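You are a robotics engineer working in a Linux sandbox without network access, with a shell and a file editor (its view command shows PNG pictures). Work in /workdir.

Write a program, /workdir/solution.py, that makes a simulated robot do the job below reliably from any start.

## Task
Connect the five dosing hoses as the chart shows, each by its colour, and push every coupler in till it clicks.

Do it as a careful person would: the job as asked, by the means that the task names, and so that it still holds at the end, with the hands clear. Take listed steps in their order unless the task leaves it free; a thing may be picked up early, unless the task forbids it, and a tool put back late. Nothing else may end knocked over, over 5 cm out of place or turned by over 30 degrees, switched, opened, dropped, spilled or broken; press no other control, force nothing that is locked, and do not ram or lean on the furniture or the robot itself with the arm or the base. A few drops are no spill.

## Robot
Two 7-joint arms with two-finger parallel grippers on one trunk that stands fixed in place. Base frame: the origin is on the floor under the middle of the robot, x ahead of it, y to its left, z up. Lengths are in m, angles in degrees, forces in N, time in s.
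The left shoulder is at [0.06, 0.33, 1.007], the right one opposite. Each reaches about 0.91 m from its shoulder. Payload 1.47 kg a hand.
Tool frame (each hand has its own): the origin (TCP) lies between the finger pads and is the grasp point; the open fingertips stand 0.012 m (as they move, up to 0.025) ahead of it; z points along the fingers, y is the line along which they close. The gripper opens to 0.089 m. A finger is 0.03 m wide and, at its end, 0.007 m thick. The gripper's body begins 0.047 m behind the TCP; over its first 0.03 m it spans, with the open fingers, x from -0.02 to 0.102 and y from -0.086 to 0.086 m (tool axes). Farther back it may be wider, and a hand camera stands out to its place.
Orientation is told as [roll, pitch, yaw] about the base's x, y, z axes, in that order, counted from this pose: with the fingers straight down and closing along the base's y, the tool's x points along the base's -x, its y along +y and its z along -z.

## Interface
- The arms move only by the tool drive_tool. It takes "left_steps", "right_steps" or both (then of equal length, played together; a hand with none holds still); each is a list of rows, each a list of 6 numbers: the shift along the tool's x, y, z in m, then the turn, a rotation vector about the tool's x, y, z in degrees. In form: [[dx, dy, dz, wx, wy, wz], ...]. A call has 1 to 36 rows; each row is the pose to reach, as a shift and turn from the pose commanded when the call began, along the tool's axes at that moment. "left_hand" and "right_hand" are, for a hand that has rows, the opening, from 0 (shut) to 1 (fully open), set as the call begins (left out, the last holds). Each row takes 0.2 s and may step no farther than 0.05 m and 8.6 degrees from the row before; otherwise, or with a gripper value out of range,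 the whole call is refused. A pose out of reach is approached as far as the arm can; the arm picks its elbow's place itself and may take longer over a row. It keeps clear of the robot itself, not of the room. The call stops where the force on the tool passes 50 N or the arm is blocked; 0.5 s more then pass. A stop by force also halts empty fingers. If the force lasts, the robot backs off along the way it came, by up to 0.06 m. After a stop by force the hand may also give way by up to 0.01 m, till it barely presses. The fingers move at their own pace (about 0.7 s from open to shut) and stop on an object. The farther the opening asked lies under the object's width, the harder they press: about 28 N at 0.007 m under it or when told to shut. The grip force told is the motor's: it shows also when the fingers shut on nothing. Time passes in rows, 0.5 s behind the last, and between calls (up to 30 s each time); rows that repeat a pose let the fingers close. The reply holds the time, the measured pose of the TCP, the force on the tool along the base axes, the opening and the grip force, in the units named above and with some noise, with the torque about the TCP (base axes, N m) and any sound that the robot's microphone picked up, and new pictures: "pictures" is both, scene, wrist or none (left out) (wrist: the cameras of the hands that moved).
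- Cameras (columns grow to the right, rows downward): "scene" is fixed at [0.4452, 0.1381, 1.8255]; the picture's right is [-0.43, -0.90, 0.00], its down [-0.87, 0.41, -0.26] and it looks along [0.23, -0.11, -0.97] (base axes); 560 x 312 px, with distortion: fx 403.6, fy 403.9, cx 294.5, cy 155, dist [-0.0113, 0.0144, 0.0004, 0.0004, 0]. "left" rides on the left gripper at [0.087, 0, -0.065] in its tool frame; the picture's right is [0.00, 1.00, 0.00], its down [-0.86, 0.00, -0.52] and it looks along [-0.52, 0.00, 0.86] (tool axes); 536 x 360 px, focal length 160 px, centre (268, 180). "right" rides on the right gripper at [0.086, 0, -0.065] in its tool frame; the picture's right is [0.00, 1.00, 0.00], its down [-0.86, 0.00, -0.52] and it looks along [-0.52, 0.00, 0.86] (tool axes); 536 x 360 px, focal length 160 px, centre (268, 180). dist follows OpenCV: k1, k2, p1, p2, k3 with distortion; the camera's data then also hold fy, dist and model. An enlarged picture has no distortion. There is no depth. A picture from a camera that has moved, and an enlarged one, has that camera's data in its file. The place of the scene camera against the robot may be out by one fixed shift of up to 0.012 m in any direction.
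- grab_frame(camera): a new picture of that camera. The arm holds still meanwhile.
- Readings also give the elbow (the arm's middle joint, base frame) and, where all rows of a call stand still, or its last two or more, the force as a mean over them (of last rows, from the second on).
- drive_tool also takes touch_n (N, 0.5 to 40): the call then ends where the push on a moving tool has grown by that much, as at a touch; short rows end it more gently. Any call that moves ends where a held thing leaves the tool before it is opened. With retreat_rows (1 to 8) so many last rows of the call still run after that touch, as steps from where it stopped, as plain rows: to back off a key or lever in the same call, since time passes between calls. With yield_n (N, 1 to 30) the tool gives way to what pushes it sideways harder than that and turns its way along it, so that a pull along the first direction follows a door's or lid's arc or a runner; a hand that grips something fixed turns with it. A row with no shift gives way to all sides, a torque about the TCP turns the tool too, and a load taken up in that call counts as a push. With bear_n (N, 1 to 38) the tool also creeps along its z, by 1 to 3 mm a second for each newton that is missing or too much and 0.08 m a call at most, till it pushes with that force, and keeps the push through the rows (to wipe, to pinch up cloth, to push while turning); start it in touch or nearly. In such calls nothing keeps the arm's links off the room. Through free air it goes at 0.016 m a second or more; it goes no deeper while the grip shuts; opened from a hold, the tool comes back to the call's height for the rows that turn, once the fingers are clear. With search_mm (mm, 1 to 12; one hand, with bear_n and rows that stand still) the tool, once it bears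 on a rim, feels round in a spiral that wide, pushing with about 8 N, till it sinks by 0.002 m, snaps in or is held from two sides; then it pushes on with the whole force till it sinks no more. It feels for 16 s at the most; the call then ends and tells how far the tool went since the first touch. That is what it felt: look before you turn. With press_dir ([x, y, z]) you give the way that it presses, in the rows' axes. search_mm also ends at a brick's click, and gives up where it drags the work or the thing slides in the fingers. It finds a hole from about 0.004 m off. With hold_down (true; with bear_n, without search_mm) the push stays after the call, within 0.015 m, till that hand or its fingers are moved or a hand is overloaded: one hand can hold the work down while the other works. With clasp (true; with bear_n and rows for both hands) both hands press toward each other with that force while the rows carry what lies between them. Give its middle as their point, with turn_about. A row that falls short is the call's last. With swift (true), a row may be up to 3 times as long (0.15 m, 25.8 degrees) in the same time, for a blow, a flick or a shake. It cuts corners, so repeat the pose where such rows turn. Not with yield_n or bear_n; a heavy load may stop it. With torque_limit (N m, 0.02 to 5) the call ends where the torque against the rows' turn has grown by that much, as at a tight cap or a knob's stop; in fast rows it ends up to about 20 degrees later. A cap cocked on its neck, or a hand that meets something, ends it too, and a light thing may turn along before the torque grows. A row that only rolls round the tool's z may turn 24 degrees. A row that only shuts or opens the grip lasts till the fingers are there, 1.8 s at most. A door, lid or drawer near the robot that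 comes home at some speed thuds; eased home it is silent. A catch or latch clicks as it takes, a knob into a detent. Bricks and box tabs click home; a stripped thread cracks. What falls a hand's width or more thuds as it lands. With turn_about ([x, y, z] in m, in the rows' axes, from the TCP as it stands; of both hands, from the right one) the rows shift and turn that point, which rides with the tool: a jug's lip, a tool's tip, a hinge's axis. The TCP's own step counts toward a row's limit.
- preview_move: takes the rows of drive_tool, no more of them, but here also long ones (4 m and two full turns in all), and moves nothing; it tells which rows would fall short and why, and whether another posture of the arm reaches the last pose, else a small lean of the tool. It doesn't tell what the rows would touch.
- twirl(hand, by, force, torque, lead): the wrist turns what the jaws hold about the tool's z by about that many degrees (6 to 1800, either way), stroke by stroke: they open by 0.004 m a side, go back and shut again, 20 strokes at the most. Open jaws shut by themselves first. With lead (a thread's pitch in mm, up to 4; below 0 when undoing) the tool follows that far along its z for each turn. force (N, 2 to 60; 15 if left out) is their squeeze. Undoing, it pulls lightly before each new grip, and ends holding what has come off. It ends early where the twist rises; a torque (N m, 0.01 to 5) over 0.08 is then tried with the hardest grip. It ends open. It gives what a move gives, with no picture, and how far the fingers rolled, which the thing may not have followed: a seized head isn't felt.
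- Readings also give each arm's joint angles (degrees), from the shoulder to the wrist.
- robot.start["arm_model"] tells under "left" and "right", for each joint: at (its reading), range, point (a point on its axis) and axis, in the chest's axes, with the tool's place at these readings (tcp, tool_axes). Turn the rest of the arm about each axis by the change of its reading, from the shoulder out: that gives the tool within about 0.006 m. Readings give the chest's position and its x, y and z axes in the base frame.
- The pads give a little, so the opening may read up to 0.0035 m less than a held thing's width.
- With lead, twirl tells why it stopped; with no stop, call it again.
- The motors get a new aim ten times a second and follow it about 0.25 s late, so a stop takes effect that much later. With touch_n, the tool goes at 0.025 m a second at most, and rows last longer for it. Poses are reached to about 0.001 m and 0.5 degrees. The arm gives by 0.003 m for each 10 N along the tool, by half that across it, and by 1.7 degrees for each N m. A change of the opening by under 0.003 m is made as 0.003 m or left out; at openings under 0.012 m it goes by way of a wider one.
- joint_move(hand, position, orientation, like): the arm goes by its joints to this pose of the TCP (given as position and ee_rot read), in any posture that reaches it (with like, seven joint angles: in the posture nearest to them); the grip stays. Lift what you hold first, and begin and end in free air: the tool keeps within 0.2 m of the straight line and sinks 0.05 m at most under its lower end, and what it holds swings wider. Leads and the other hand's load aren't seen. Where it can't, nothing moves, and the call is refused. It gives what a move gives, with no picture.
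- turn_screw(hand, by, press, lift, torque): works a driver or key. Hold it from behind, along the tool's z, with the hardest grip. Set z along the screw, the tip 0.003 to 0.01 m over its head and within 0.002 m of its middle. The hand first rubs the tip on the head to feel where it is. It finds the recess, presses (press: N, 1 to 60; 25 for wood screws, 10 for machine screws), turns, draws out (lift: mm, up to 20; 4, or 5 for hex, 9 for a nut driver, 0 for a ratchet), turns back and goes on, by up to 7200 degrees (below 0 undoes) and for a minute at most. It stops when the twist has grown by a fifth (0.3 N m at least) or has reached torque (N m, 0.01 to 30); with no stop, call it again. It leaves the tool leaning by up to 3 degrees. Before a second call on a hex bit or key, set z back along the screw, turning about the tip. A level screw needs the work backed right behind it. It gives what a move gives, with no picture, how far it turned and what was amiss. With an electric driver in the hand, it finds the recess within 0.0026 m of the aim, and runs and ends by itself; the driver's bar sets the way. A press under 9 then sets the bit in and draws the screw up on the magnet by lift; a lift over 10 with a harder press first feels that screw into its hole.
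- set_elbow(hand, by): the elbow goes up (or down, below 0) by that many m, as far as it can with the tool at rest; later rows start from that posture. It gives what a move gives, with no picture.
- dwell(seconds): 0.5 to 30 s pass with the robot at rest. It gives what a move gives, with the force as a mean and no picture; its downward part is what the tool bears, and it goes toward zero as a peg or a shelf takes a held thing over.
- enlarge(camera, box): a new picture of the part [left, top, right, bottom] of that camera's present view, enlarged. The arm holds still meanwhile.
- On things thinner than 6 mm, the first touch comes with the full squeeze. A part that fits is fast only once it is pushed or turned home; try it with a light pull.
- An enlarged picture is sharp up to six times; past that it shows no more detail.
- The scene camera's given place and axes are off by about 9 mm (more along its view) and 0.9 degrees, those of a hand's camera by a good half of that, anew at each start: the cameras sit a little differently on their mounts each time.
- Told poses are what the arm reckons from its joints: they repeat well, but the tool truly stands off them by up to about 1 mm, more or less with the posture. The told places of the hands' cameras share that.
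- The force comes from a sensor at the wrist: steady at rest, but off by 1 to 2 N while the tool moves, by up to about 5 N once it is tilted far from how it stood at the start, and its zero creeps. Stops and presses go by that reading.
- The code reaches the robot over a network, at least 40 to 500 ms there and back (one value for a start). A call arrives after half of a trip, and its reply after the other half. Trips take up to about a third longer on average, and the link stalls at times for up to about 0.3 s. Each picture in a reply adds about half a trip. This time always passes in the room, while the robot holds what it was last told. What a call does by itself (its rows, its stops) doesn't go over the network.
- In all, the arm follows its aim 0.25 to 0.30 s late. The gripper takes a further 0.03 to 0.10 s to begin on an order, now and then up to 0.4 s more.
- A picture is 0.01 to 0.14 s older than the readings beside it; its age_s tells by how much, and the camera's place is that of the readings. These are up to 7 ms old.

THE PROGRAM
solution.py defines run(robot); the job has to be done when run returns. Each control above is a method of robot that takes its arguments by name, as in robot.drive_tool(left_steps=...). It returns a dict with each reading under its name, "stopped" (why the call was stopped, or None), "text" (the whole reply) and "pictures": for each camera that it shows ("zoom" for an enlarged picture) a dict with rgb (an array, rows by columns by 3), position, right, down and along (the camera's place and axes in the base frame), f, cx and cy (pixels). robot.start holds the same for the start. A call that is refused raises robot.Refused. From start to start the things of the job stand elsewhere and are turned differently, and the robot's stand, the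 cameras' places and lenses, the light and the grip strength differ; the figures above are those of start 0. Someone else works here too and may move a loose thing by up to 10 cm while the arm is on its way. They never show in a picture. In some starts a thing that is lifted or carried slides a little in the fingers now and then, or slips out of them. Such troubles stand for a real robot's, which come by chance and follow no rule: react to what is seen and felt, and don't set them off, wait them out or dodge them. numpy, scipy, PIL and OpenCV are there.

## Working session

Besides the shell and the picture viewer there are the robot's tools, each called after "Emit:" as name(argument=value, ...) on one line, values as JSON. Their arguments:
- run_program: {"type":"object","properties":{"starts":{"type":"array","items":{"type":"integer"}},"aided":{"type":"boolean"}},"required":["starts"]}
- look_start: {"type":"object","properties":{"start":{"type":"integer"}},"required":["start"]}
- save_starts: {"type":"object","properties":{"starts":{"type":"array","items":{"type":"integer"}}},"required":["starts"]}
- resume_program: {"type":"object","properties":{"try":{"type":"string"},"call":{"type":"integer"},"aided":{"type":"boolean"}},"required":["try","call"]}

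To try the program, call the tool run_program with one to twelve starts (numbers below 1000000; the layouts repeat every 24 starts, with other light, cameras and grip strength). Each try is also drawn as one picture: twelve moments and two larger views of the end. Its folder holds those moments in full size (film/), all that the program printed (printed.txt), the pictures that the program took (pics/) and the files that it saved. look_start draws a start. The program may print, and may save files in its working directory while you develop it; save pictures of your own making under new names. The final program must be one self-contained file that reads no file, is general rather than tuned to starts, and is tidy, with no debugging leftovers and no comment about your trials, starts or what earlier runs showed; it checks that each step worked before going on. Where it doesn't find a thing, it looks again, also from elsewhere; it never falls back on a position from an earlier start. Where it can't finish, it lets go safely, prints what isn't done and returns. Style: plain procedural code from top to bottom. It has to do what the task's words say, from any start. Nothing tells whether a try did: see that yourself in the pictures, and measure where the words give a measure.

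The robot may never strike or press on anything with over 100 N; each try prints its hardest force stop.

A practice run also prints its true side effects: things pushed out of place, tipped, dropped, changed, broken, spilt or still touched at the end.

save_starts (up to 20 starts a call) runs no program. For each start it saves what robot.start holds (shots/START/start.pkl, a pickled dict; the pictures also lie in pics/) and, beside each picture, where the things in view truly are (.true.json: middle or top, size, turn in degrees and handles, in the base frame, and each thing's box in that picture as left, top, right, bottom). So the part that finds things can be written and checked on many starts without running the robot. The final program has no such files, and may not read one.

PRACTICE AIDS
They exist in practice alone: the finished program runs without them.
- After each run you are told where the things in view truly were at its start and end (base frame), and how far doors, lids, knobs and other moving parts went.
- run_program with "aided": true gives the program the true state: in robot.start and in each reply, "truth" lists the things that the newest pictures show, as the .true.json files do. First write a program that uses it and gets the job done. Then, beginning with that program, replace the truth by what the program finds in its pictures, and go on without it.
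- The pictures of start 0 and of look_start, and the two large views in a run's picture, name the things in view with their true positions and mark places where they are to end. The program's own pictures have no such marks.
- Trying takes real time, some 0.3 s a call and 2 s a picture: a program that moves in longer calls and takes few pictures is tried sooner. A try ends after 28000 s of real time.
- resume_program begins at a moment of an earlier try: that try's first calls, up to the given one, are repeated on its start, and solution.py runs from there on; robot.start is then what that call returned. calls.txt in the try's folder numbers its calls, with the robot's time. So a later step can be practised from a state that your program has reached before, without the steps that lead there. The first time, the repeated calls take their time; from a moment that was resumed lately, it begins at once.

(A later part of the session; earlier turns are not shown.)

```bash
cd /workdir && cat src/d_task.py src/e_act.py src/f_run.py
```

```text
# ---------------------------------------------------------------- looking round

def survey_station():
    """Each hand looks at the sockets from several sides, till the row is found and its camera is checked against it."""
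    pictures = []
    for hand in ('right', 'left'):
        use(hand)
        side = SIDE[hand]
        middle = S['foot'][1] + 0.57 if hand == 'left' else -0.2
        for shift in (0.0, 0.1, -0.1, None):
            if shift is None:
                raise RuntimeError('the sockets of the dosing station were not found')
            for x, y, z, pitch, roll in ((0.62, -0.06, 1.0, 0, -95), (0.62, -0.02, 1.0, 0, 85),
                                         (0.66, -0.03, 1.02, 25, 0), (0.6, -0.06, 0.96, 72, 0)):
                place = np.array([x, middle + side * (y + shift), z])
                travel(hand, place, facing(hand, place, pitch) @ turn(Z, -side * roll))
                pictures.append(wide_picture(hand, corrected=False))
            if locate_station(pictures):
                break
        if hand == 'right':
            survey_chart()
    return [remounted(picture, S['mount'][picture['hand']]) for picture in pictures]


def survey_chart():
    for y, back, zoom in ((0.25, 0.13, 1.6), (0.35, 0.15, 1.6), (0.12, 0.15, 1.6), (0.25, 0.2, 1.2)):
        place = S['foot'] + [-back, y, 0.24]
        travel('right', place, facing('right', place, 66))
        S['chart'] = read_chart(close_picture('right', S['foot'] + [0.22, y, 0.19], zoom))
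        if S['chart']:
            return
    raise RuntimeError('the chart could not be read')


def survey_cans():
    """Finds the sockets of both cans, each in two pictures that agree; returns the pictures."""
    use('left')
    pictures, seen = [], {colour: [] for colour in CAN_COLOURS}
    for x, y in ((-0.10, 0.74), (-0.17, 0.72), (-0.12, 0.62), (-0.12, 0.84), (-0.05, 0.70), (-0.21, 0.80)):
        place = S['foot'] + [x, y, 0.30]
        travel('left', place, facing('left', place, 25))
        pictures.append(wide_picture('left'))
        for i, colour in enumerate(CAN_COLOURS):
            spot = can_socket(pictures[-1], colour) if colour in seen else None
            if spot is not None and any(np.linalg.norm(spot - other) < 0.004 for other in seen[colour]):
                S['sockets'][i] = (spot + min(seen.pop(colour), key=lambda other: np.linalg.norm(spot - other))) / 2
            elif spot is not None:
                seen[colour].append(spot)
        if not seen:
            break
    return pictures


def survey_hoses(pictures):
    """Notes for each socket roughly where the coupler lies that belongs there, and the length of each hose."""
    for colour, pair in S['chart'].items():
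        lying = [spot for spot in coupler_spots(pictures, colour) if abs(spot[2] - S['foot'][2] - FLAT_RADIUS) < 0.008]
        ends = lying[:1] + [spot for spot in lying if np.linalg.norm(spot - lying[0]) > 0.15][:1]
        S['length'][colour] = np.linalg.norm(ends[0] - ends[1]) - 0.046 if len(ends) == 2 else 0.3
        ends = sorted(ends, key=lambda spot: -spot[1]) or [S['foot'] + [-0.1, 0.4, FLAT_RADIUS]]
        S['guess'].update(zip(pair, (ends[0], ends[-1])))


def handier(*points):
    """The hand that has less far to reach."""
    def reach(hand):
        return np.linalg.norm(np.subtract(points, S['chest'] + S['arm_model'][hand]['point'][0]), axis=1).max()
    return min(SIDE, key=reach)


def vantage(hand, point, back, aside, up, pitch):
    """Takes the hand to a clear place in front of a point, from where its camera looks down at it."""
    start = np.array([min(point[0], S['foot'][0] + 0.02) - back, point[1] + aside, max(point[2], S['foot'][2]) + up])
    places = start + np.outer(np.arange(12), 0.02 * Z)
    frames = np.array([facing(hand, place, pitch) for place in places])
    good = (inverse(hand, places, frames)[1] < 0.6) & (np.min(hand_clearance(places, frames, PICK_GAP), 0) > 0.04)
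    travel(hand, places[good.argmax()], frames[good.argmax()])


def look_at(hand, point, views):
    """Wide and enlarged pictures of a place from several sides."""
    use(hand)
    wide, close = [], []
    for view in views:
        vantage(hand, point, *view)
        wide.append(wide_picture(hand))
        close.append(close_picture(hand, point, 3.5))
    return wide, close


def find_coupler(hand, colour, guess):
    """Looks for a loose coupler near a guess, then along the table; returns its pose and the wide pictures of it."""
    front, above = ((0.17, -0.07, 0.10, 26), (0.11, 0.07, 0.16, 22)), ((0.13, -0.07, 0.16, 22), (0.02, 0.04, 0.22, 20))
    stations = sorted((S['foot'] + [-0.07, y, 0.02] for y in np.arange(0.03, 0.9, 0.2)), key=lambda p: abs(p[1] - guess[1]))
    looks = [(hand, guess, front), (hand, guess, above)] + [(handier(point), point, above) for point in stations]
    tried = [guess]
    while looks:
        hand, point, views = looks.pop(0)
        wide, close = look_at(hand, point, views)
        spots = sorted(coupler_spots(wide, colour), key=lambda spot: np.linalg.norm(spot - point))
        for spot in spots[:8]:
            near = np.linalg.norm(spot - point) < 0.08 and all(in_view(picture, spot, 60) for picture in close)
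            coupler = measure_coupler(close if near else wide, colour, spot)
            if near and coupler['match'] > 0.68 and could_be_loose(coupler['centre']):
                return coupler, wide
            if coupler['match'] > 0.6 and len(tried) < 8 and np.linalg.norm(spot - tried, axis=1).min() > 0.03:
                tried.append(spot)
                looks.insert(0, (hand if abs(spot[1] - point[1]) < 0.15 else handier(spot), spot, front))
                if not near:
                    break
    raise RuntimeError('no loose %s coupler was found' % colour)


# ---------------------------------------------------------------- taking a coupler

def crowding(points, pictures, colour):
    """For rows of points, how many lie on a hose or coupler of another colour in every picture."""
    others = [np.any([colour_mask(picture, hues) for other, hues in HUES.items() if other != colour], 0)
              for picture in pictures]
    return np.min([sample(np.float32(mask), project(picture, points)) for mask, picture in zip(others, pictures)], 0).sum(-1)


def plan_grip(hand, coupler, pictures, colour, leans):
    """The best way to take a coupler by its hexagon: tool axes, how far the fingertips pass its axis, and a cost."""
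    centre, axis = coupler['centre'], coupler['axis']
    sides = turn(axis, np.arange(0, 360, 7.5)) @ axes_along(axis)[:, 0]
    options = [(grip_frame(axis, side, lean), lean) for side in sides[sides[:, 2] > -0.25] for lean in leans]
    frames, leans = (np.array(column) for column in zip(*options))
    depths, rooms = np.full(len(frames), np.nan), np.zeros(len(frames))
    for depth in np.arange(0.009, -0.0025, -0.001):
        todo = np.flatnonzero(np.isnan(depths))
        places = grip_place(coupler, frames[todo], depth)
        table, things = hand_clearance(places, frames[todo], PICK_GAP)
        things = np.minimum(things, hand_clearance(places - 0.03 * frames[todo, :, 2], frames[todo], PICK_GAP)[1])
        fits = (table > 0.0003) & (things > 0.002)
        depths[todo[fits]], rooms[todo[fits]] = depth, things[fits]
    if np.isnan(depths).all():
        return dict(cost=np.inf)
    frames, leans, rooms, depths = (values[np.isfinite(depths)] for values in (frames, leans, rooms, depths))
    places = grip_place(coupler, frames, depths[:, None])
    joints, strain = inverse(hand, places, frames)
    strain = np.maximum(strain, inverse(hand, places - 0.05 * frames[:, :, 2], frames)[1])
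    swept = np.array(np.meshgrid([-0.014, 0, 0.014], [-0.018, -0.012, 0.012, 0.018], [0.023, 0.018, 0.01, 0, -0.015, -0.03]))
    in_way = crowding(places[:, None] + swept.reshape(3, -1).T @ frames.transpose(0, 2, 1), pictures, colour)
    swing = np.array([swing_between(frame, grip_frame(-Z, -X, lean)) for frame, lean in zip(frames, leans)])
    costs = (strain + np.abs(leans - 10) / 30 + 2.5 * (1 - depths / 0.009) ** 2 + np.clip(1 - rooms / 0.008, 0, 1)
             + np.minimum(0.25 * in_way, 2) + swing / 250 + 0.5 * (np.abs(joints[:, 5]) < 12)
             + 9 * (arm_clearance(hand, joints, PICK_GAP) < -0.002))
    for place, frame in S['tried']:
        costs += (np.linalg.norm(place - centre) < 0.01) * (angle_between(frames[:, :, 2], frame[:, 2]) < 10)
    best = costs.argmin()
    return dict(hand=hand, frame=frames[best], depth=depths[best], cost=costs[best])


def grip_place(coupler, frames, depth):
    return coupler['centre'] - GRIP_OFFSET * coupler['axis'] - (FINGER_END - depth) * frames[..., 2]


def refit(hand, colour, coupler, trust_axes, shifts, turns):
    """Checks the pose of a coupler in one more enlarged picture."""
    view = coupler_patch(close_picture(hand, coupler['centre'], 3), coupler['centre'], colour)
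    return fit_outline([view], coupler['centre'], coupler['axes'], trust_axes, shifts, turns)


def seen_from(pose, coupler):
    place, frame = pose
    return dict(centre=frame.T @ (coupler['centre'] - place), axes=frame.T @ coupler['axes'], axis=frame.T @ coupler['axis'])


def held_coupler(hand):
    """The held coupler's pose in the room."""
    (place, frame), held = tool_pose(hand), S['held'][hand]
    return dict(centre=place + frame @ held['centre'], axes=frame @ held['axes'], axis=frame @ held['axis'])


def check_hold(hand, colour):
    """Feels that the coupler is still between the fingers and sees how it sits there."""
    if not 0.013 < S['now'][hand + '_finger_gap'] < 0.0205:
        raise RuntimeError('the %s coupler is not between the fingers' % colour)
    coupler = refit(hand, colour, held_coupler(hand), tool_pose(hand)[1], [0.003, 0.001, 0.002], [1, 8, 1])
    if coupler['match'] < 0.5:
        raise RuntimeError('the %s coupler does not sit in the fingers as it should' % colour)
    S['held'][hand] = seen_from(tool_pose(hand), coupler)


def take(grip, colour, coupler):
    """Shuts the fingers on the hexagon of a coupler and lifts it."""
    hand, frame = grip['hand'], grip['frame']
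    use(hand)
    if abs(S['now'][hand + '_finger_gap'] - PICK_GAP) > 0.002:
        set_gap(hand, PICK_GAP)
    ready = grip_place(coupler, frame, grip['depth']) - 0.05 * frame[:, 2]
    travel(hand, ready, frame)
    again = settled(refit(hand, colour, coupler, np.eye(3), [0.002, 0.002, 0.001], [2, 2, 2]))
    if again['match'] < 0.55 or np.linalg.norm(again['centre'] - coupler['centre']) > 0.008:
        raise RuntimeError('the %s coupler no longer lies where it was' % colour)
    place = grip_place(again, frame, grip['depth'])
    S['tried'].append((coupler['centre'], frame))
    glide(hand, place - 0.022 * frame[:, 2], frame)
    glide(hand, place + 0.001 * frame[:, 2], frame, stride=0.003, touch_n=3)
    if (place - tool_pose(hand)[0]) @ frame[:, 2] > grip['depth'] + 0.005:
        glide(hand, ready)
        raise RuntimeError('the fingers met something beside the %s coupler' % colour)
    if not 0.014 < set_gap(hand, 0) < 0.0205:
        let_go(hand)
        raise RuntimeError('the fingers missed the %s coupler' % colour)
    S['held'][hand] = seen_from(tool_pose(hand), again)
    S['held'][hand]['centre'][1] = 0
    lift(hand, 0.03)
    check_hold(hand, colour)


def settled(coupler):
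    """A coupler that is seen to lie on the table lies level."""
    if abs(coupler['axis'][2]) > 0.15 or coupler['centre'][2] > S['foot'][2] + FLAT_RADIUS + 0.002:
        return coupler
    axes = Rot.align_vectors([unit(coupler['axis'] * [1, 1, 0])], [coupler['axis']])[0].as_matrix() @ coupler['axes']
    return dict(coupler, axes=axes, axis=axes[:, 2])


def lift(hand, height):
    if glide(hand, tool_pose(hand)[0] + height * Z, stride=0.005, touch_n=8)['stopped']:
        raise RuntimeError('the coupler did not come up freely')


def let_go(hand):
    set_gap(hand, RELEASE_GAP)
    S['held'].pop(hand, None)
    place, frame = tool_pose(hand)
    glide(hand, place - 0.04 * frame[:, 2] + 0.005 * Z, stride=0.02)


def put_down(hand, colour, pictures, draw):
    """Lays the held coupler, turned as it was taken, on a clear part of the table's front; returns where.

    A loose hose is only ever drawn after its coupler, never pushed toward the edge."""
    (taken, frame), held = S['tried'][-1], S['held'][hand]
    axis = frame @ held['axis']
    loose = open_ends(colour) == 2
    y = held_coupler(hand)['centre'][1] + draw * np.sign(axis[1]) if loose else taken[1]
    low, high = S['foot'][1] + TABLE[:, 1]
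    rest = S['foot'][2] + FLAT_RADIUS + (NOSE_END - FLAT_RADIUS) * abs(axis[2])
    spots = np.array([[S['foot'][0] - back, along, rest] for back in np.arange(0.09, 0.155, 0.01)
                      for along in np.clip(y + np.arange(-0.1, 0.101, 0.02), low + 0.04, high - 0.04)])
    places = spots - frame @ held['centre']
    frames = np.tile(frame, (len(places), 1, 1))
    around = np.array(np.meshgrid(*[np.arange(-0.024, 0.025, 0.004)] * 2, [S['foot'][2] + 0.004 - rest])).reshape(3, -1).T
    costs = (inverse(hand, places + 0.03 * Z, frames)[1] + np.abs(spots[:, 1] - y) / 0.04
             + np.clip(1 - hand_clearance(places, frames, RELEASE_GAP)[1] / 0.015, 0, None) * 3
             + np.minimum(crowding(spots[:, None] + around, pictures, colour) / 6, 2))
    best = costs.argmin()
    travel(hand, places[best] + 0.03 * Z, frame, stray=0.04)
    glide(hand, places[best] - 0.006 * Z, stride=0.003, touch_n=3)
    let_go(hand)
    return spots[best]


# ---------------------------------------------------------------- plugging it in

def plug_frame(hand, socket):
    """Tool axes that set the held coupler upright, the hand coming from the front where it has room."""
    held = S['held'][hand]
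    ahead = unit(Z - held['axis'][2] * held['axis'])
    in_hand = np.array([held['axis'], ahead, np.cross(held['axis'], ahead)])
    headings = np.arange(-45, 46, 5.0)
    frames = turn(Z, headings) @ np.column_stack([-Z, X, -Y]) @ in_hand
    places = socket + NOSE_END * Z - frames @ held['centre']
    room = np.min(hand_clearance(places, frames, RELEASE_GAP), 0)
    costs = inverse(hand, places, frames)[1] + 0.4 * (headings / 45) ** 2 + np.clip(1 - room / 0.015, 0, None) * 3
    if not np.isfinite(costs.min()):
        raise RuntimeError('the %s hand does not reach the socket' % hand)
    return frames[costs.argmin()]


def carry(hand, index):
    """Takes the held coupler low along the front of the station, sets it upright, and stops short of its socket."""
    socket, held = S['sockets'][index], S['held'][hand]
    frame, start, now = plug_frame(hand, socket), held_coupler(hand), tool_pose(hand)
    side = np.sign(start['centre'][1] - socket[1] - 0.2 * start['axis'][1])
    stop = socket + [-0.045, 0.04 * side, NOSE_END + (0.022 if index < len(CAN_COLOURS) else 0.012)]
    lane = np.array([np.clip(start['centre'][0], socket[0] - 0.13, socket[0] - 0.065), *stop[1:]])
    frames = np.array([between(now, (now[0], frame), share)[1] for share in (0.65, 0.5, 0.35, 0.8)])
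    places = lane - frames @ held['centre']
    best = (inverse(hand, places, frames)[1] + [0, 0.2, 0.4, 0.4]).argmin()
    travel(hand, places[best], frames[best], stray=0.03)
    travel(hand, stop - frame @ held['centre'], frame, stray=0.02)


def sight_socket(hand, index):
    """Finds the socket once more from where the hand waits; tells how far it lay from where it was thought to be."""
    known = S['sockets'][index].copy()
    picture = close_picture(hand, known, 2.5)
    pixels = socket_pixels(picture, known[2], known[:2] - 0.02, known[:2] + 0.02)
    spots = [spot for spot in on_level(picture, pixels[:, :2], known[2]) if np.linalg.norm(spot - known) < 0.006]
    if spots:
        return min(spots, key=lambda spot: np.linalg.norm(spot - known))
    if index >= len(CAN_COLOURS):
        return known
    spot = can_socket(wide_picture(hand), list(CAN_COLOURS)[index])
    S['sockets'][index] = np.nan if spot is None else spot
    if spot is None:
        raise RuntimeError('the can is no longer where it was')
    return None


def press_home(hand, force, search):
    """Pushes the coupler straight down; true if it was heard to click."""
    reply = note(S['robot'].drive_tool(**{hand + '_steps': [[0.0] * 6] * 3}, bear_n=force, search_mm=search,
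                                       press_dir=(tool_pose(hand)[1].T @ -Z).tolist()))
    return any(line.startswith('heard') and ('snap' in line or 'click' in line) for line in reply['text'].split('\n'))


def holds(hand):
    """Tries the coupler with a light pull."""
    start = tool_pose(hand)[0]
    reply = glide(hand, start + 0.007 * Z, stride=0.001, touch_n=4)
    return bool(reply['stopped']) and tool_pose(hand)[0][2] - start[2] < 0.004


def set_nose(hand, socket):
    """Brings the nose to the socket along the camera's line of sight, the one way in which its place is least sure."""
    held, frame = S['held'][hand], plug_frame(hand, socket)
    tip = held['centre'] + NOSE_END * held['axis']
    picture, pose = S['lens'][hand]
    sight = frame @ (tip - pose[1].T @ (picture['position'] - pose[0]))
    place, way = socket - frame @ tip, sight / -sight[2]
    glide(hand, place - 0.009 * way, frame, stride=0.02)
    glide(hand, place + 0.004 * way, frame, stride=0.0015, touch_n=2.5)


def plug_in(hand, colour, index):
    for _ in range(3):
        carry(hand, index)
        socket = sight_socket(hand, index)
        if socket is not None:
            break
    else:
        raise RuntimeError('the can does not stay in its place')
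    for force, search in ((26, 4), (30, 7), (34, 10)):
        check_hold(hand, colour)
        if not well_held(S['held'][hand], -0.002):
            raise RuntimeError('the %s coupler has slid in the fingers' % colour)
        set_nose(hand, socket)
        if press_home(hand, force, search) and holds(hand):
            S['plugged'][index] = colour
            S['sockets'][index, :2] = held_coupler(hand)['centre'][:2]
            return let_go(hand)
        lift(hand, socket[2] + NOSE_END + 0.012 - held_coupler(hand)['centre'][2])
    raise RuntimeError('the %s coupler did not click in' % colour)


def fingers_short(held):
    """How far the fingers end short of the front of the hexagon."""
    return (held['centre'] - [-0.015, 0, FINGER_END]) @ held['axis'] + BODY_FRONT


def well_held(held, depth):
    """Whether the fingers pass the coupler's axis by that much and leave its nose free to go all the way in."""
    passed = (FINGER_END * Z - held['centre']) @ np.cross(Y, held['axis'])
    return passed > depth and 0.001 < fingers_short(held) < 0.02 and -0.05 < held['axis'][2] < 0.65


# ---------------------------------------------------------------- the job

def first_socket(colour):
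    """The socket to begin with: the one for which the rest of the hose is drawn after, not pushed ahead."""
    def cost(index, other, side):
        rest = S['sockets'][index, 1] + side * 0.78 * S['length'][colour]
        low, high = S['foot'][1] + TABLE[:, 1]
        shove, overhang = max(0, side * (rest - S['guess'][other][1])), max(0, low + 0.05 - rest, rest - high + 0.05)
        return shove + 3 * overhang + 0.8 * max(0, S['guess'][index][0] - S['foot'][0] + 0.11)

    left, right = S['chart'][colour]
    return left if cost(left, right, -1) < cost(right, left, 1) else right


def open_ends(colour):
    return sum(index not in S['plugged'] for index in S['chart'][colour])


def best_grip(hands, *wishes):
    return min((plan_grip(hand, *wishes) for hand in hands), key=lambda grip: grip['cost'], default=dict(cost=np.inf))


def connect_end(colour):
    """One try at the next end of a hose: it is plugged in, or laid where it can be taken better."""
    pair = S['chart'][colour]
    if np.isnan(S['sockets'][pair]).any():
        survey_cans()
    if np.isnan(S['sockets'][pair]).any():
        raise RuntimeError('the can for the %s hose was not found' % colour)
    free = [index for index in pair if index not in S['plugged']]
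    drawing = len(free) == 2 and S['stuck'] in free
    index = free[0] if len(free) == 1 else sum(pair) - S['stuck'] if drawing else first_socket(colour)
    coupler, pictures = find_coupler(handier(S['guess'][index], S['sockets'][index]), colour, S['guess'][index])
    if len(free) == 2 and abs(coupler['axis'][1]) > 0.5:
        index = pair[int(coupler['axis'][1] < 0)]
    coupler, socket, other = settled(coupler), S['sockets'][index], sum(pair) - index
    S['guess'][index], S['stuck'] = coupler['centre'], None

    able = [hand for hand in SIDE if inverse(hand, socket + [-0.02, 0, 0.04], facing(hand, socket, 80))[1] < 1]
    grip = best_grip(able, coupler, pictures, colour, (10, 16, 22, 28))
    direct = grip['cost'] < 5 and grip['depth'] > 0.0025 and not drawing
    if not direct:
        grip = best_grip(SIDE, coupler, pictures, colour, range(-30, 41, 10))
    if grip['cost'] > 9:
        S['stuck'] = index
        raise RuntimeError('the fingers have no room at the %s coupler' % colour)
    hand = grip['hand']
    try:
        take(grip, colour, coupler)
        if not direct or not well_held(S['held'][hand], 0.001):
            S['guess'][index] = put_down(hand, colour, pictures, 0.15 if drawing else 0.02)
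            if drawing:
                S['guess'][other] = S['guess'][other] + S['guess'][index] - coupler['centre']
            return
        plug_in(hand, colour, index)
    except RuntimeError:
        if hand in S['held'] and set_gap(hand, 0) > 0.004:
            S['guess'][index] = put_down(hand, colour, pictures, 0.08)
        elif hand in S['held']:
            S['guess'][index] = np.r_[tool_pose(hand)[0][:2], S['foot'][2] + FLAT_RADIUS]
            let_go(hand)
        raise
    way = unit((S['guess'][other] - socket) * [1, 1, 0])
    S['guess'][other] = np.r_[(socket + 0.8 * S['length'][colour] * way)[:2], S['foot'][2] + 0.02]


def begin(robot):
    S.clear()
    S.update(robot=robot, now=dict(robot.start), arm_model=robot.start['arm_model'], plugged={}, cast={}, lens={},
             chest=np.array(robot.start['chest position']), sockets=np.full((10, 3), np.nan), held={}, guess={},
             length={}, tried=[], stuck=None, mount={hand: np.zeros(6) for hand in SIDE})


def connect_hose(colour):
    for _ in range(7):
        if not open_ends(colour):
            return
        try:
            connect_end(colour)
        except RuntimeError as trouble:
            print('%s hose: %s' % (colour, trouble))


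def run(robot):
    begin(robot)
    try:
        pictures = survey_station()
        survey_hoses(pictures + survey_cans())
        for colour in sorted(S['chart'], key=lambda colour: sum(S['guess'][i][0] for i in S['chart'][colour])):
            connect_hose(colour)
    except RuntimeError as trouble:
        print('Stopped: %s' % trouble)
    for hand in SIDE:
        park(hand)
    print(S['plugged'])
```

```bash
cd /workdir && cat dev/hook.py dev/aid.py dev/lib.py dev/mk.sh dev/fake.py dev/t16.py; ls runs; nproc; free -g
```

```text
# ======== development hooks
import pickle, time, traceback, builtins
np.set_printoptions(precision=4, suppress=True, linewidth=220)
LOG = open('log.txt', 'w')
DATA = []
def log(*a):
    builtins.print('%6.1f' % S.get('now', {}).get('clock', 0), *a, file=LOG); LOG.flush()
def slim(p):
    return {k: v for k, v in p.items() if k != 'hsv'}
class Spy:
    def __init__(s, r): s.r = r; s.start = r.start; s.Refused = r.Refused; s.n = 0
    def __getattr__(s, name):
        def call(**kw):
            s.n += 1
            try: r = getattr(s.r, name)(**kw)
            except s.r.Refused as e:
                log('#%d' % s.n, name, 'REFUSED', e); raise
            if r.get('truth'): S['truth'] = r['truth']
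            if name in ('grab_frame', 'enlarge'): log('#%d' % s.n, name, kw.get('box', '')); return r
            h = kw.get('hand') or ('left' if 'left_steps' in kw else 'right')
            opt = {k: (round(v, 2) if isinstance(v, float) else v) for k, v in kw.items() if k in ('touch_n', 'bear_n', 'search_mm', 'left_hand', 'right_hand')}
            ex = [l[:90] for l in r['text'].split('\n') if l.startswith('heard') or 'first touch' in l]
            dq = '' if 'like' not in kw else 'dq %d' % np.abs(np.array(kw['like']) - r[h + '_joint angles']).max()
            log('#%d' % s.n, name[:5], h[0], opt or '', r[h + '_position'], np.round(r[h + '_joint angles']).astype(int), dq, 'F', r[h + '_ft_force'], 'gap', r[h + '_finger_gap'], (r['stopped'] or '')[:100], ex or '')
            return r
        return call
def true_couplers(colour):
    T = S.get('truth') or []
    ends = [np.array(c) for t in T if t['name'] == colour + ' dosing hose' for c in t.get('corners', [])]
    out = []
    for t in T:
        if t['name'] == colour + ' coupler':
            c = np.array(t['centre']); e = [x for x in ends if abs(np.linalg.norm(x - c) - 0.023) < 0.002]
            out.append(dict(centre=c, tilt=t.get('tilt'), axis=unit(c - e[0]) if e else None))
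    return out
def keep(kind, **kw):
    DATA.append(dict(kind=kind, truth=S.get('truth'), state={k: S.get(k) for k in ('foot', 'mount')} | dict(sockets=S['sockets'].copy(), plugged=dict(S['plugged'])), **kw))
def dump():
    def pack(v):
            return {k: (cv2.imencode('.png', x)[1] if k == 'rgb' else pack(x)) for k, x in v.items() if k not in ('hsv', 'truth_')}
        if isinstance(v, (list, tuple)): return [pack(x) for x in v]
        return v
    pickle.dump(pack(DATA), open('data.pkl', 'wb'))
SHOTS = []
def draw(view, fit, label, s=2):
    im = cv2.resize(view['rgb'][:, :, ::-1], None, fx=s, fy=s, interpolation=cv2.INTER_CUBIC)
    for part, c in ((BODY, (255, 0, 255)), (FERRULE, (255, 255, 0)), (NOSE, (0, 160, 255))):
        p = ((project(view, fit['centre'] + part @ fit['axes'].T) + 0.5) * s - 0.5)
        cv2.polylines(im, [cv2.convexHull(np.round(p * 8).astype(np.int32))], True, c, 1, shift=3)
    im = im[70:330, 70:330].copy()
    cv2.putText(im, '%s %.2f' % (label, likeness(view, fit['centre'], fit['axes'])), (3, 14), 0, 0.5, (0, 255, 255))
    return im
def vs_truth(colour, c):
    T = true_couplers(colour)
    if not T: return ''
    t = min(T, key=lambda t: np.linalg.norm(t['centre'] - c['centre']))
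    return 'err %s tilt %.0f/%s %s' % (np.round((c['centre'] - t['centre']) * 1000, 1), angle_between(c['axis'], -Z), t['tilt'], '' if t['axis'] is None else 'ang %.0f' % angle_between(t['axis'], c['axis']))
def wrap(name, after=None, before=None):
    f = globals()[name]
    def g(*a, **k):
        if before: before(*a, **k)
        r = f(*a, **k)
        if after: after(r, *a, **k)
        return r
    globals()[name] = g
def _measured(r, pictures, colour, centre):
    log('  measure', colour, r['centre'], r['axis'].round(2), 'match %.2f' % r['match'], vs_truth(colour, r))
    for p in pictures: SHOTS.append(draw(coupler_patch(p, r['centre'], colour), r, '#%d m' % S['robot'].n))
def _refit(r, hand, colour, coupler, *a):
    keep('refit', picture=S['lastclose'], colour=colour, prior=coupler, fit=r, held=hand in S['held'], pose=tool_pose(hand))
    log('  refit', 'held' if hand in S['held'] else 'free', 'moved', np.round(tool_pose(hand)[1].T @ (r['centre'] - coupler['centre']) * 1000, 1), 'turned %.1f' % angle_between(r['axis'], coupler['axis']), 'match %.2f' % r['match'], vs_truth(colour, r))
    SHOTS.append(draw(coupler_patch(S['lastclose'], r['centre'], colour), r, '#%d r' % S['robot'].n))
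def _close(r, *a): S['lastclose'] = r
wrap('close_picture', _close)
wrap('measure_coupler', _measured)
wrap('refit', _refit)
wrap('coupler_spots', lambda r, p, c: log('  spots', c, len(r), np.round(r[:5], 3).tolist()))
wrap('look_at', lambda r, hand, point, views: keep('look', wide=r[0], close=r[1], guess=point, colour=S.get('colour')) if KEEP else None)
wrap('plan_grip', lambda r, hand, c, p, col, leans: log('  grip', hand, 'cost %.2f' % r['cost'], *(['depth %.3f' % r['depth'], 'lean %.0f' % (90 - angle_between(r['frame'][:, 2], c['axis'])), 'z', r['frame'][:, 2].round(2)] if 'depth' in r else [])))
wrap('check_hold', lambda r, hand, c: log('  held', S['held'][hand]['centre'], 'lean %.1f' % (90 - angle_between(Z, S['held'][hand]['axis'])), 'short %.4f' % fingers_short(S['held'][hand])))
wrap('sight_socket', lambda r, hand, i: log('  socket', i, r, 'was', S['sockets'][i]))
wrap('connect_end', before=lambda c: S.update(colour=c) or log('=== END', c, S['plugged'], [S['guess'][i].round(3).tolist() for i in S['chart'][c]]))
wrap('let_go', lambda r, hand: log('  let go', S['plugged']))
def print(*a):
    builtins.print(*a); log('!!!', *a)
wrap('put_down', lambda r, *a: log('  put down at', r), lambda *a: log('  putting down', traceback.format_exc().split('\n')[-2]))
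wrap('survey_hoses', lambda r, p: log('survey', S['foot'], S['sockets'][:2].ravel(), S['mount'], S['length'], S['chart']))
KEEP = True
_run = run
def run(robot):
    try: _run(Spy(robot))
    except Exception:
        log(traceback.format_exc()); builtins.print(traceback.format_exc()[-200:])
    for k in range(0, len(SHOTS), 30):
        ims = SHOTS[k:k + 30]; ims += [np.zeros_like(ims[0])] * (-len(ims) % 6)
        cv2.imwrite('fits%d.png' % (k // 30), np.vstack([np.hstack(ims[i:i + 6]) for i in range(0, len(ims), 6)]))
    dump()
def true_held(hand, colour):
    place, frame = tool_pose(hand)
    T = true_couplers(colour)
    if not T: return None
    t = min(T, key=lambda t: np.linalg.norm(t['centre'] - place))
    if np.linalg.norm(t['centre'] - place) > 0.05: return None
    a = np.radians(np.arange(-30, 60, 0.25)); U = np.column_stack([-np.cos(a), 0 * a, np.sin(a)]); W = U @ frame.T
    cost = ((angle_between(W, -Z) - t['tilt']) / 0.7) ** 2 + (0 if t['axis'] is None else (angle_between(W, t['axis']) / 3) ** 2) + (angle_between(U, S['held'][hand]['axis']) / 8) ** 2
    u = U[cost.argmin()]; c = frame.T @ (t['centre'] - place)
    return dict(centre=c, axis=u, axes=np.column_stack([np.cross(Y, u), Y, u]))
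def check_hold(hand, colour):
    if not 0.013 < S['now'][hand + '_finger_gap'] < 0.0205:
        raise RuntimeError('the %s coupler is not between the fingers' % colour)
    pic = close_picture(hand, held_coupler(hand)['centre'], 4)
    t = true_held(hand, colour); was = S['held'][hand]
    keep('held', picture=pic, pose=tool_pose(hand), true=t, prior=was, colour=colour, gap=S['now'][hand + '_finger_gap'])
    if t is not None: S['held'][hand] = t
    lean = lambda h: 90 - angle_between(Z, h['axis'])
    log('  held', 'TRUE' if t else 'none', S['held'][hand]['centre'], 'lean %.1f' % lean(S['held'][hand]), 'was', was['centre'], '%.1f' % lean(was), 'short %.4f' % fingers_short(S['held'][hand]))
for _f in ('a_head','b_move','c_see','d_task','e_act','f_run'):
    import os
    if os.path.exists(f'/workdir/src/{_f}.py'): exec(compile(open(f'/workdir/src/{_f}.py').read(),f'/workdir/src/{_f}.py','exec'))
import pickle,time,json,glob,sys
np.set_printoptions(precision=4,suppress=True,linewidth=200)
def truth0(st):
    T={}
    for f in glob.glob(f'/workdir/shots/{st%24}/pics/*.true.json'):
        for t in json.load(open(f))['things']: T[(t['name'],tuple(t.get('centre',[])))]=t
    return list(T.values())
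def loadpic(path,cast=None):
    d=json.load(open(path+'.json')); d={k:(np.array(v) if isinstance(v,list) else v) for k,v in d.items()}
    d['rgb']=cv2.imread(path+'.png')[:,:,::-1].copy(); d['cast']=colour_cast(d['rgb']) if cast is None else cast; return d
def draw(view,fit,s=2):
    im=cv2.resize(view['rgb'][:,:,::-1],None,fx=s,fy=s,interpolation=cv2.INTER_CUBIC)
    cs,_=cv2.findContours(cv2.resize(view['mask'].astype(np.uint8),None,fx=s,fy=s,interpolation=0),cv2.RETR_LIST,cv2.CHAIN_APPROX_NONE)
    cv2.drawContours(im,cs,-1,(255,255,255),1)
    for part,c in ((BODY,(255,0,255)),(FERRULE,(255,255,0)),(NOSE,(0,160,255))):
        p=((project(view,fit['centre']+part@fit['axes'].T)+0.5)*s-0.5)
        cv2.polylines(im,[cv2.convexHull(np.round(p*8).astype(np.int32))],True,c,1,shift=3)
    cv2.putText(im,'%.2f'%likeness(view,fit['centre'],fit['axes']),(3,14),0,0.5,(0,255,255))
    return im
def grid(ims,cols,out):
    ims=list(ims)
    while len(ims)%cols: ims.append(np.zeros_like(ims[0]))
    cv2.imwrite(out,np.vstack([np.hstack(ims[i:i+cols]) for i in range(0,len(ims),cols)]))
def loaddata(run):
    def un(v):
        if isinstance(v,dict): return {k:(cv2.imdecode(x,1) if k=='rgb' else un(x)) for k,x in v.items()}
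        if isinstance(v,list): return [un(x) for x in v]
        return v
    return un(pickle.load(open(f'/workdir/runs/{run}/data.pkl','rb')))
def restore(d):
    S.clear(); S.update(d['state'])
#!/bin/bash
cd /workdir; cat src/a_head.py src/b_move.py src/c_see.py src/d_task.py src/e_act.py src/f_run.py "$@" > solution.py; python3 -c "import ast;ast.parse(open('solution.py').read())"
# a kinematic stand-in for the robot, to check motion planning offline
class Fake:
    class Refused(Exception): pass
    def __init__(s, st=0):
        s.start=pickle.load(open(f'/workdir/shots/{st}/start.pkl','rb')); s.verbose=True
    def reply(s,h,q):
        p,R=forward(h,q)[:2]
        r={h+'_position':p[0].tolist(),h+'_ee_rot':Rot.from_matrix(R[0]@TOOL_DOWN).as_euler('xyz',degrees=True).tolist(),h+'_joint angles':list(q),'stopped':None,'text':''}
        return r
    def joint_move(s,hand,position,orientation,like):
        if s.verbose: print('   jm',hand,np.round(position,3),np.round(like).astype(int),'room %.3f'%arm_clearance(hand,np.linspace(S['now'][hand+'_joint angles'],like,15),S['now'][hand+'_finger_gap']).min())
        s.hops=getattr(s,'hops',0)+1
        return s.reply(hand,like)
    def drive_tool(s,**kw):
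        h='left' if 'left_steps' in kw else 'right'; row=np.array(kw[h+'_steps'][-1]); p,R=tool_pose(h)
        q,st=inverse(h,p+R@row[:3],R@Rot.from_rotvec(row[3:],degrees=True).as_matrix())
        if s.verbose: print('   dr',h,np.round(p+R@row[:3],3),np.round(q[0]).astype(int),st)
        r=s.reply(h,q[0])
        if h+'_hand' in kw: r[h+'_finger_gap']=max(0.0185,kw[h+'_hand']*0.089)
        return r
def setup(st=0,dy=0.0):
    begin(Fake(st)); S['foot']=np.array([0.73,-0.415+dy,0.74]); S['sockets'][2:]=S['foot']+FIXED_SOCKETS
    S['sockets'][:2]=[[0.758,0.404+dy,0.896],[0.72,0.258+dy,0.896]]
    S['chart']={'yellow': [0, 2], 'blue': [1, 4], 'red': [3, 6], 'purple': [5, 7], 'green': [8, 9]}
exec(open('dev/lib.py').read()); exec(open('dev/fake.py').read())
crowding=lambda points,p,c: np.zeros(len(points))
for st,dy in ((0,0),(8,-0.1),(11,0),(21,-0.09),(12,0.11)):
    setup(st,dy); T=truth0(st)
    for c in HUES:
        e=sorted([np.array(t['centre']) for t in T if t['name']==c+' coupler'],key=lambda p:-p[1])
        S['guess'].update(zip(S['chart'][c],e)); S['length'][c]=np.linalg.norm(e[0]-e[1])-0.046
        i=first_socket(c); k=S['chart'][c].index(i); ax=Y*(1-2*k)
        cp=dict(centre=e[k],axis=ax,axes=axes_along(ax)); socket=S['sockets'][i]
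        able = [hand for hand in SIDE if inverse(hand, socket + [-0.02, 0, 0.04], facing(hand, socket, 80))[1] < 1]
        t=time.time(); G=[plan_grip(h,cp,None,c,(10,16,22,28)) for h in able]
        print(st,c,i,e[k],handier(e[k],socket),[(g.get('hand'),round(g['cost'],2),round(g.get('depth',-1),3),g['frame'][:,2].round(2).tolist() if 'frame' in g else None) for g in G],round(time.time()-t,1))
003_start0
004_start0
005_start0
006_start0
007_start0
008_start0
008_start15
008_start23
008_start9
009_start11
009_start13
009_start6
009_start8
010_start13
010_start6
010_start8
011_start0
011_start8
012_start0
012_start8
013_start0
013_start11
013_start12
013_start8
2
               total        used        free      shared  buff/cache   available
Mem:               3           0           3           0           0           3
Swap:              0           0           0
```

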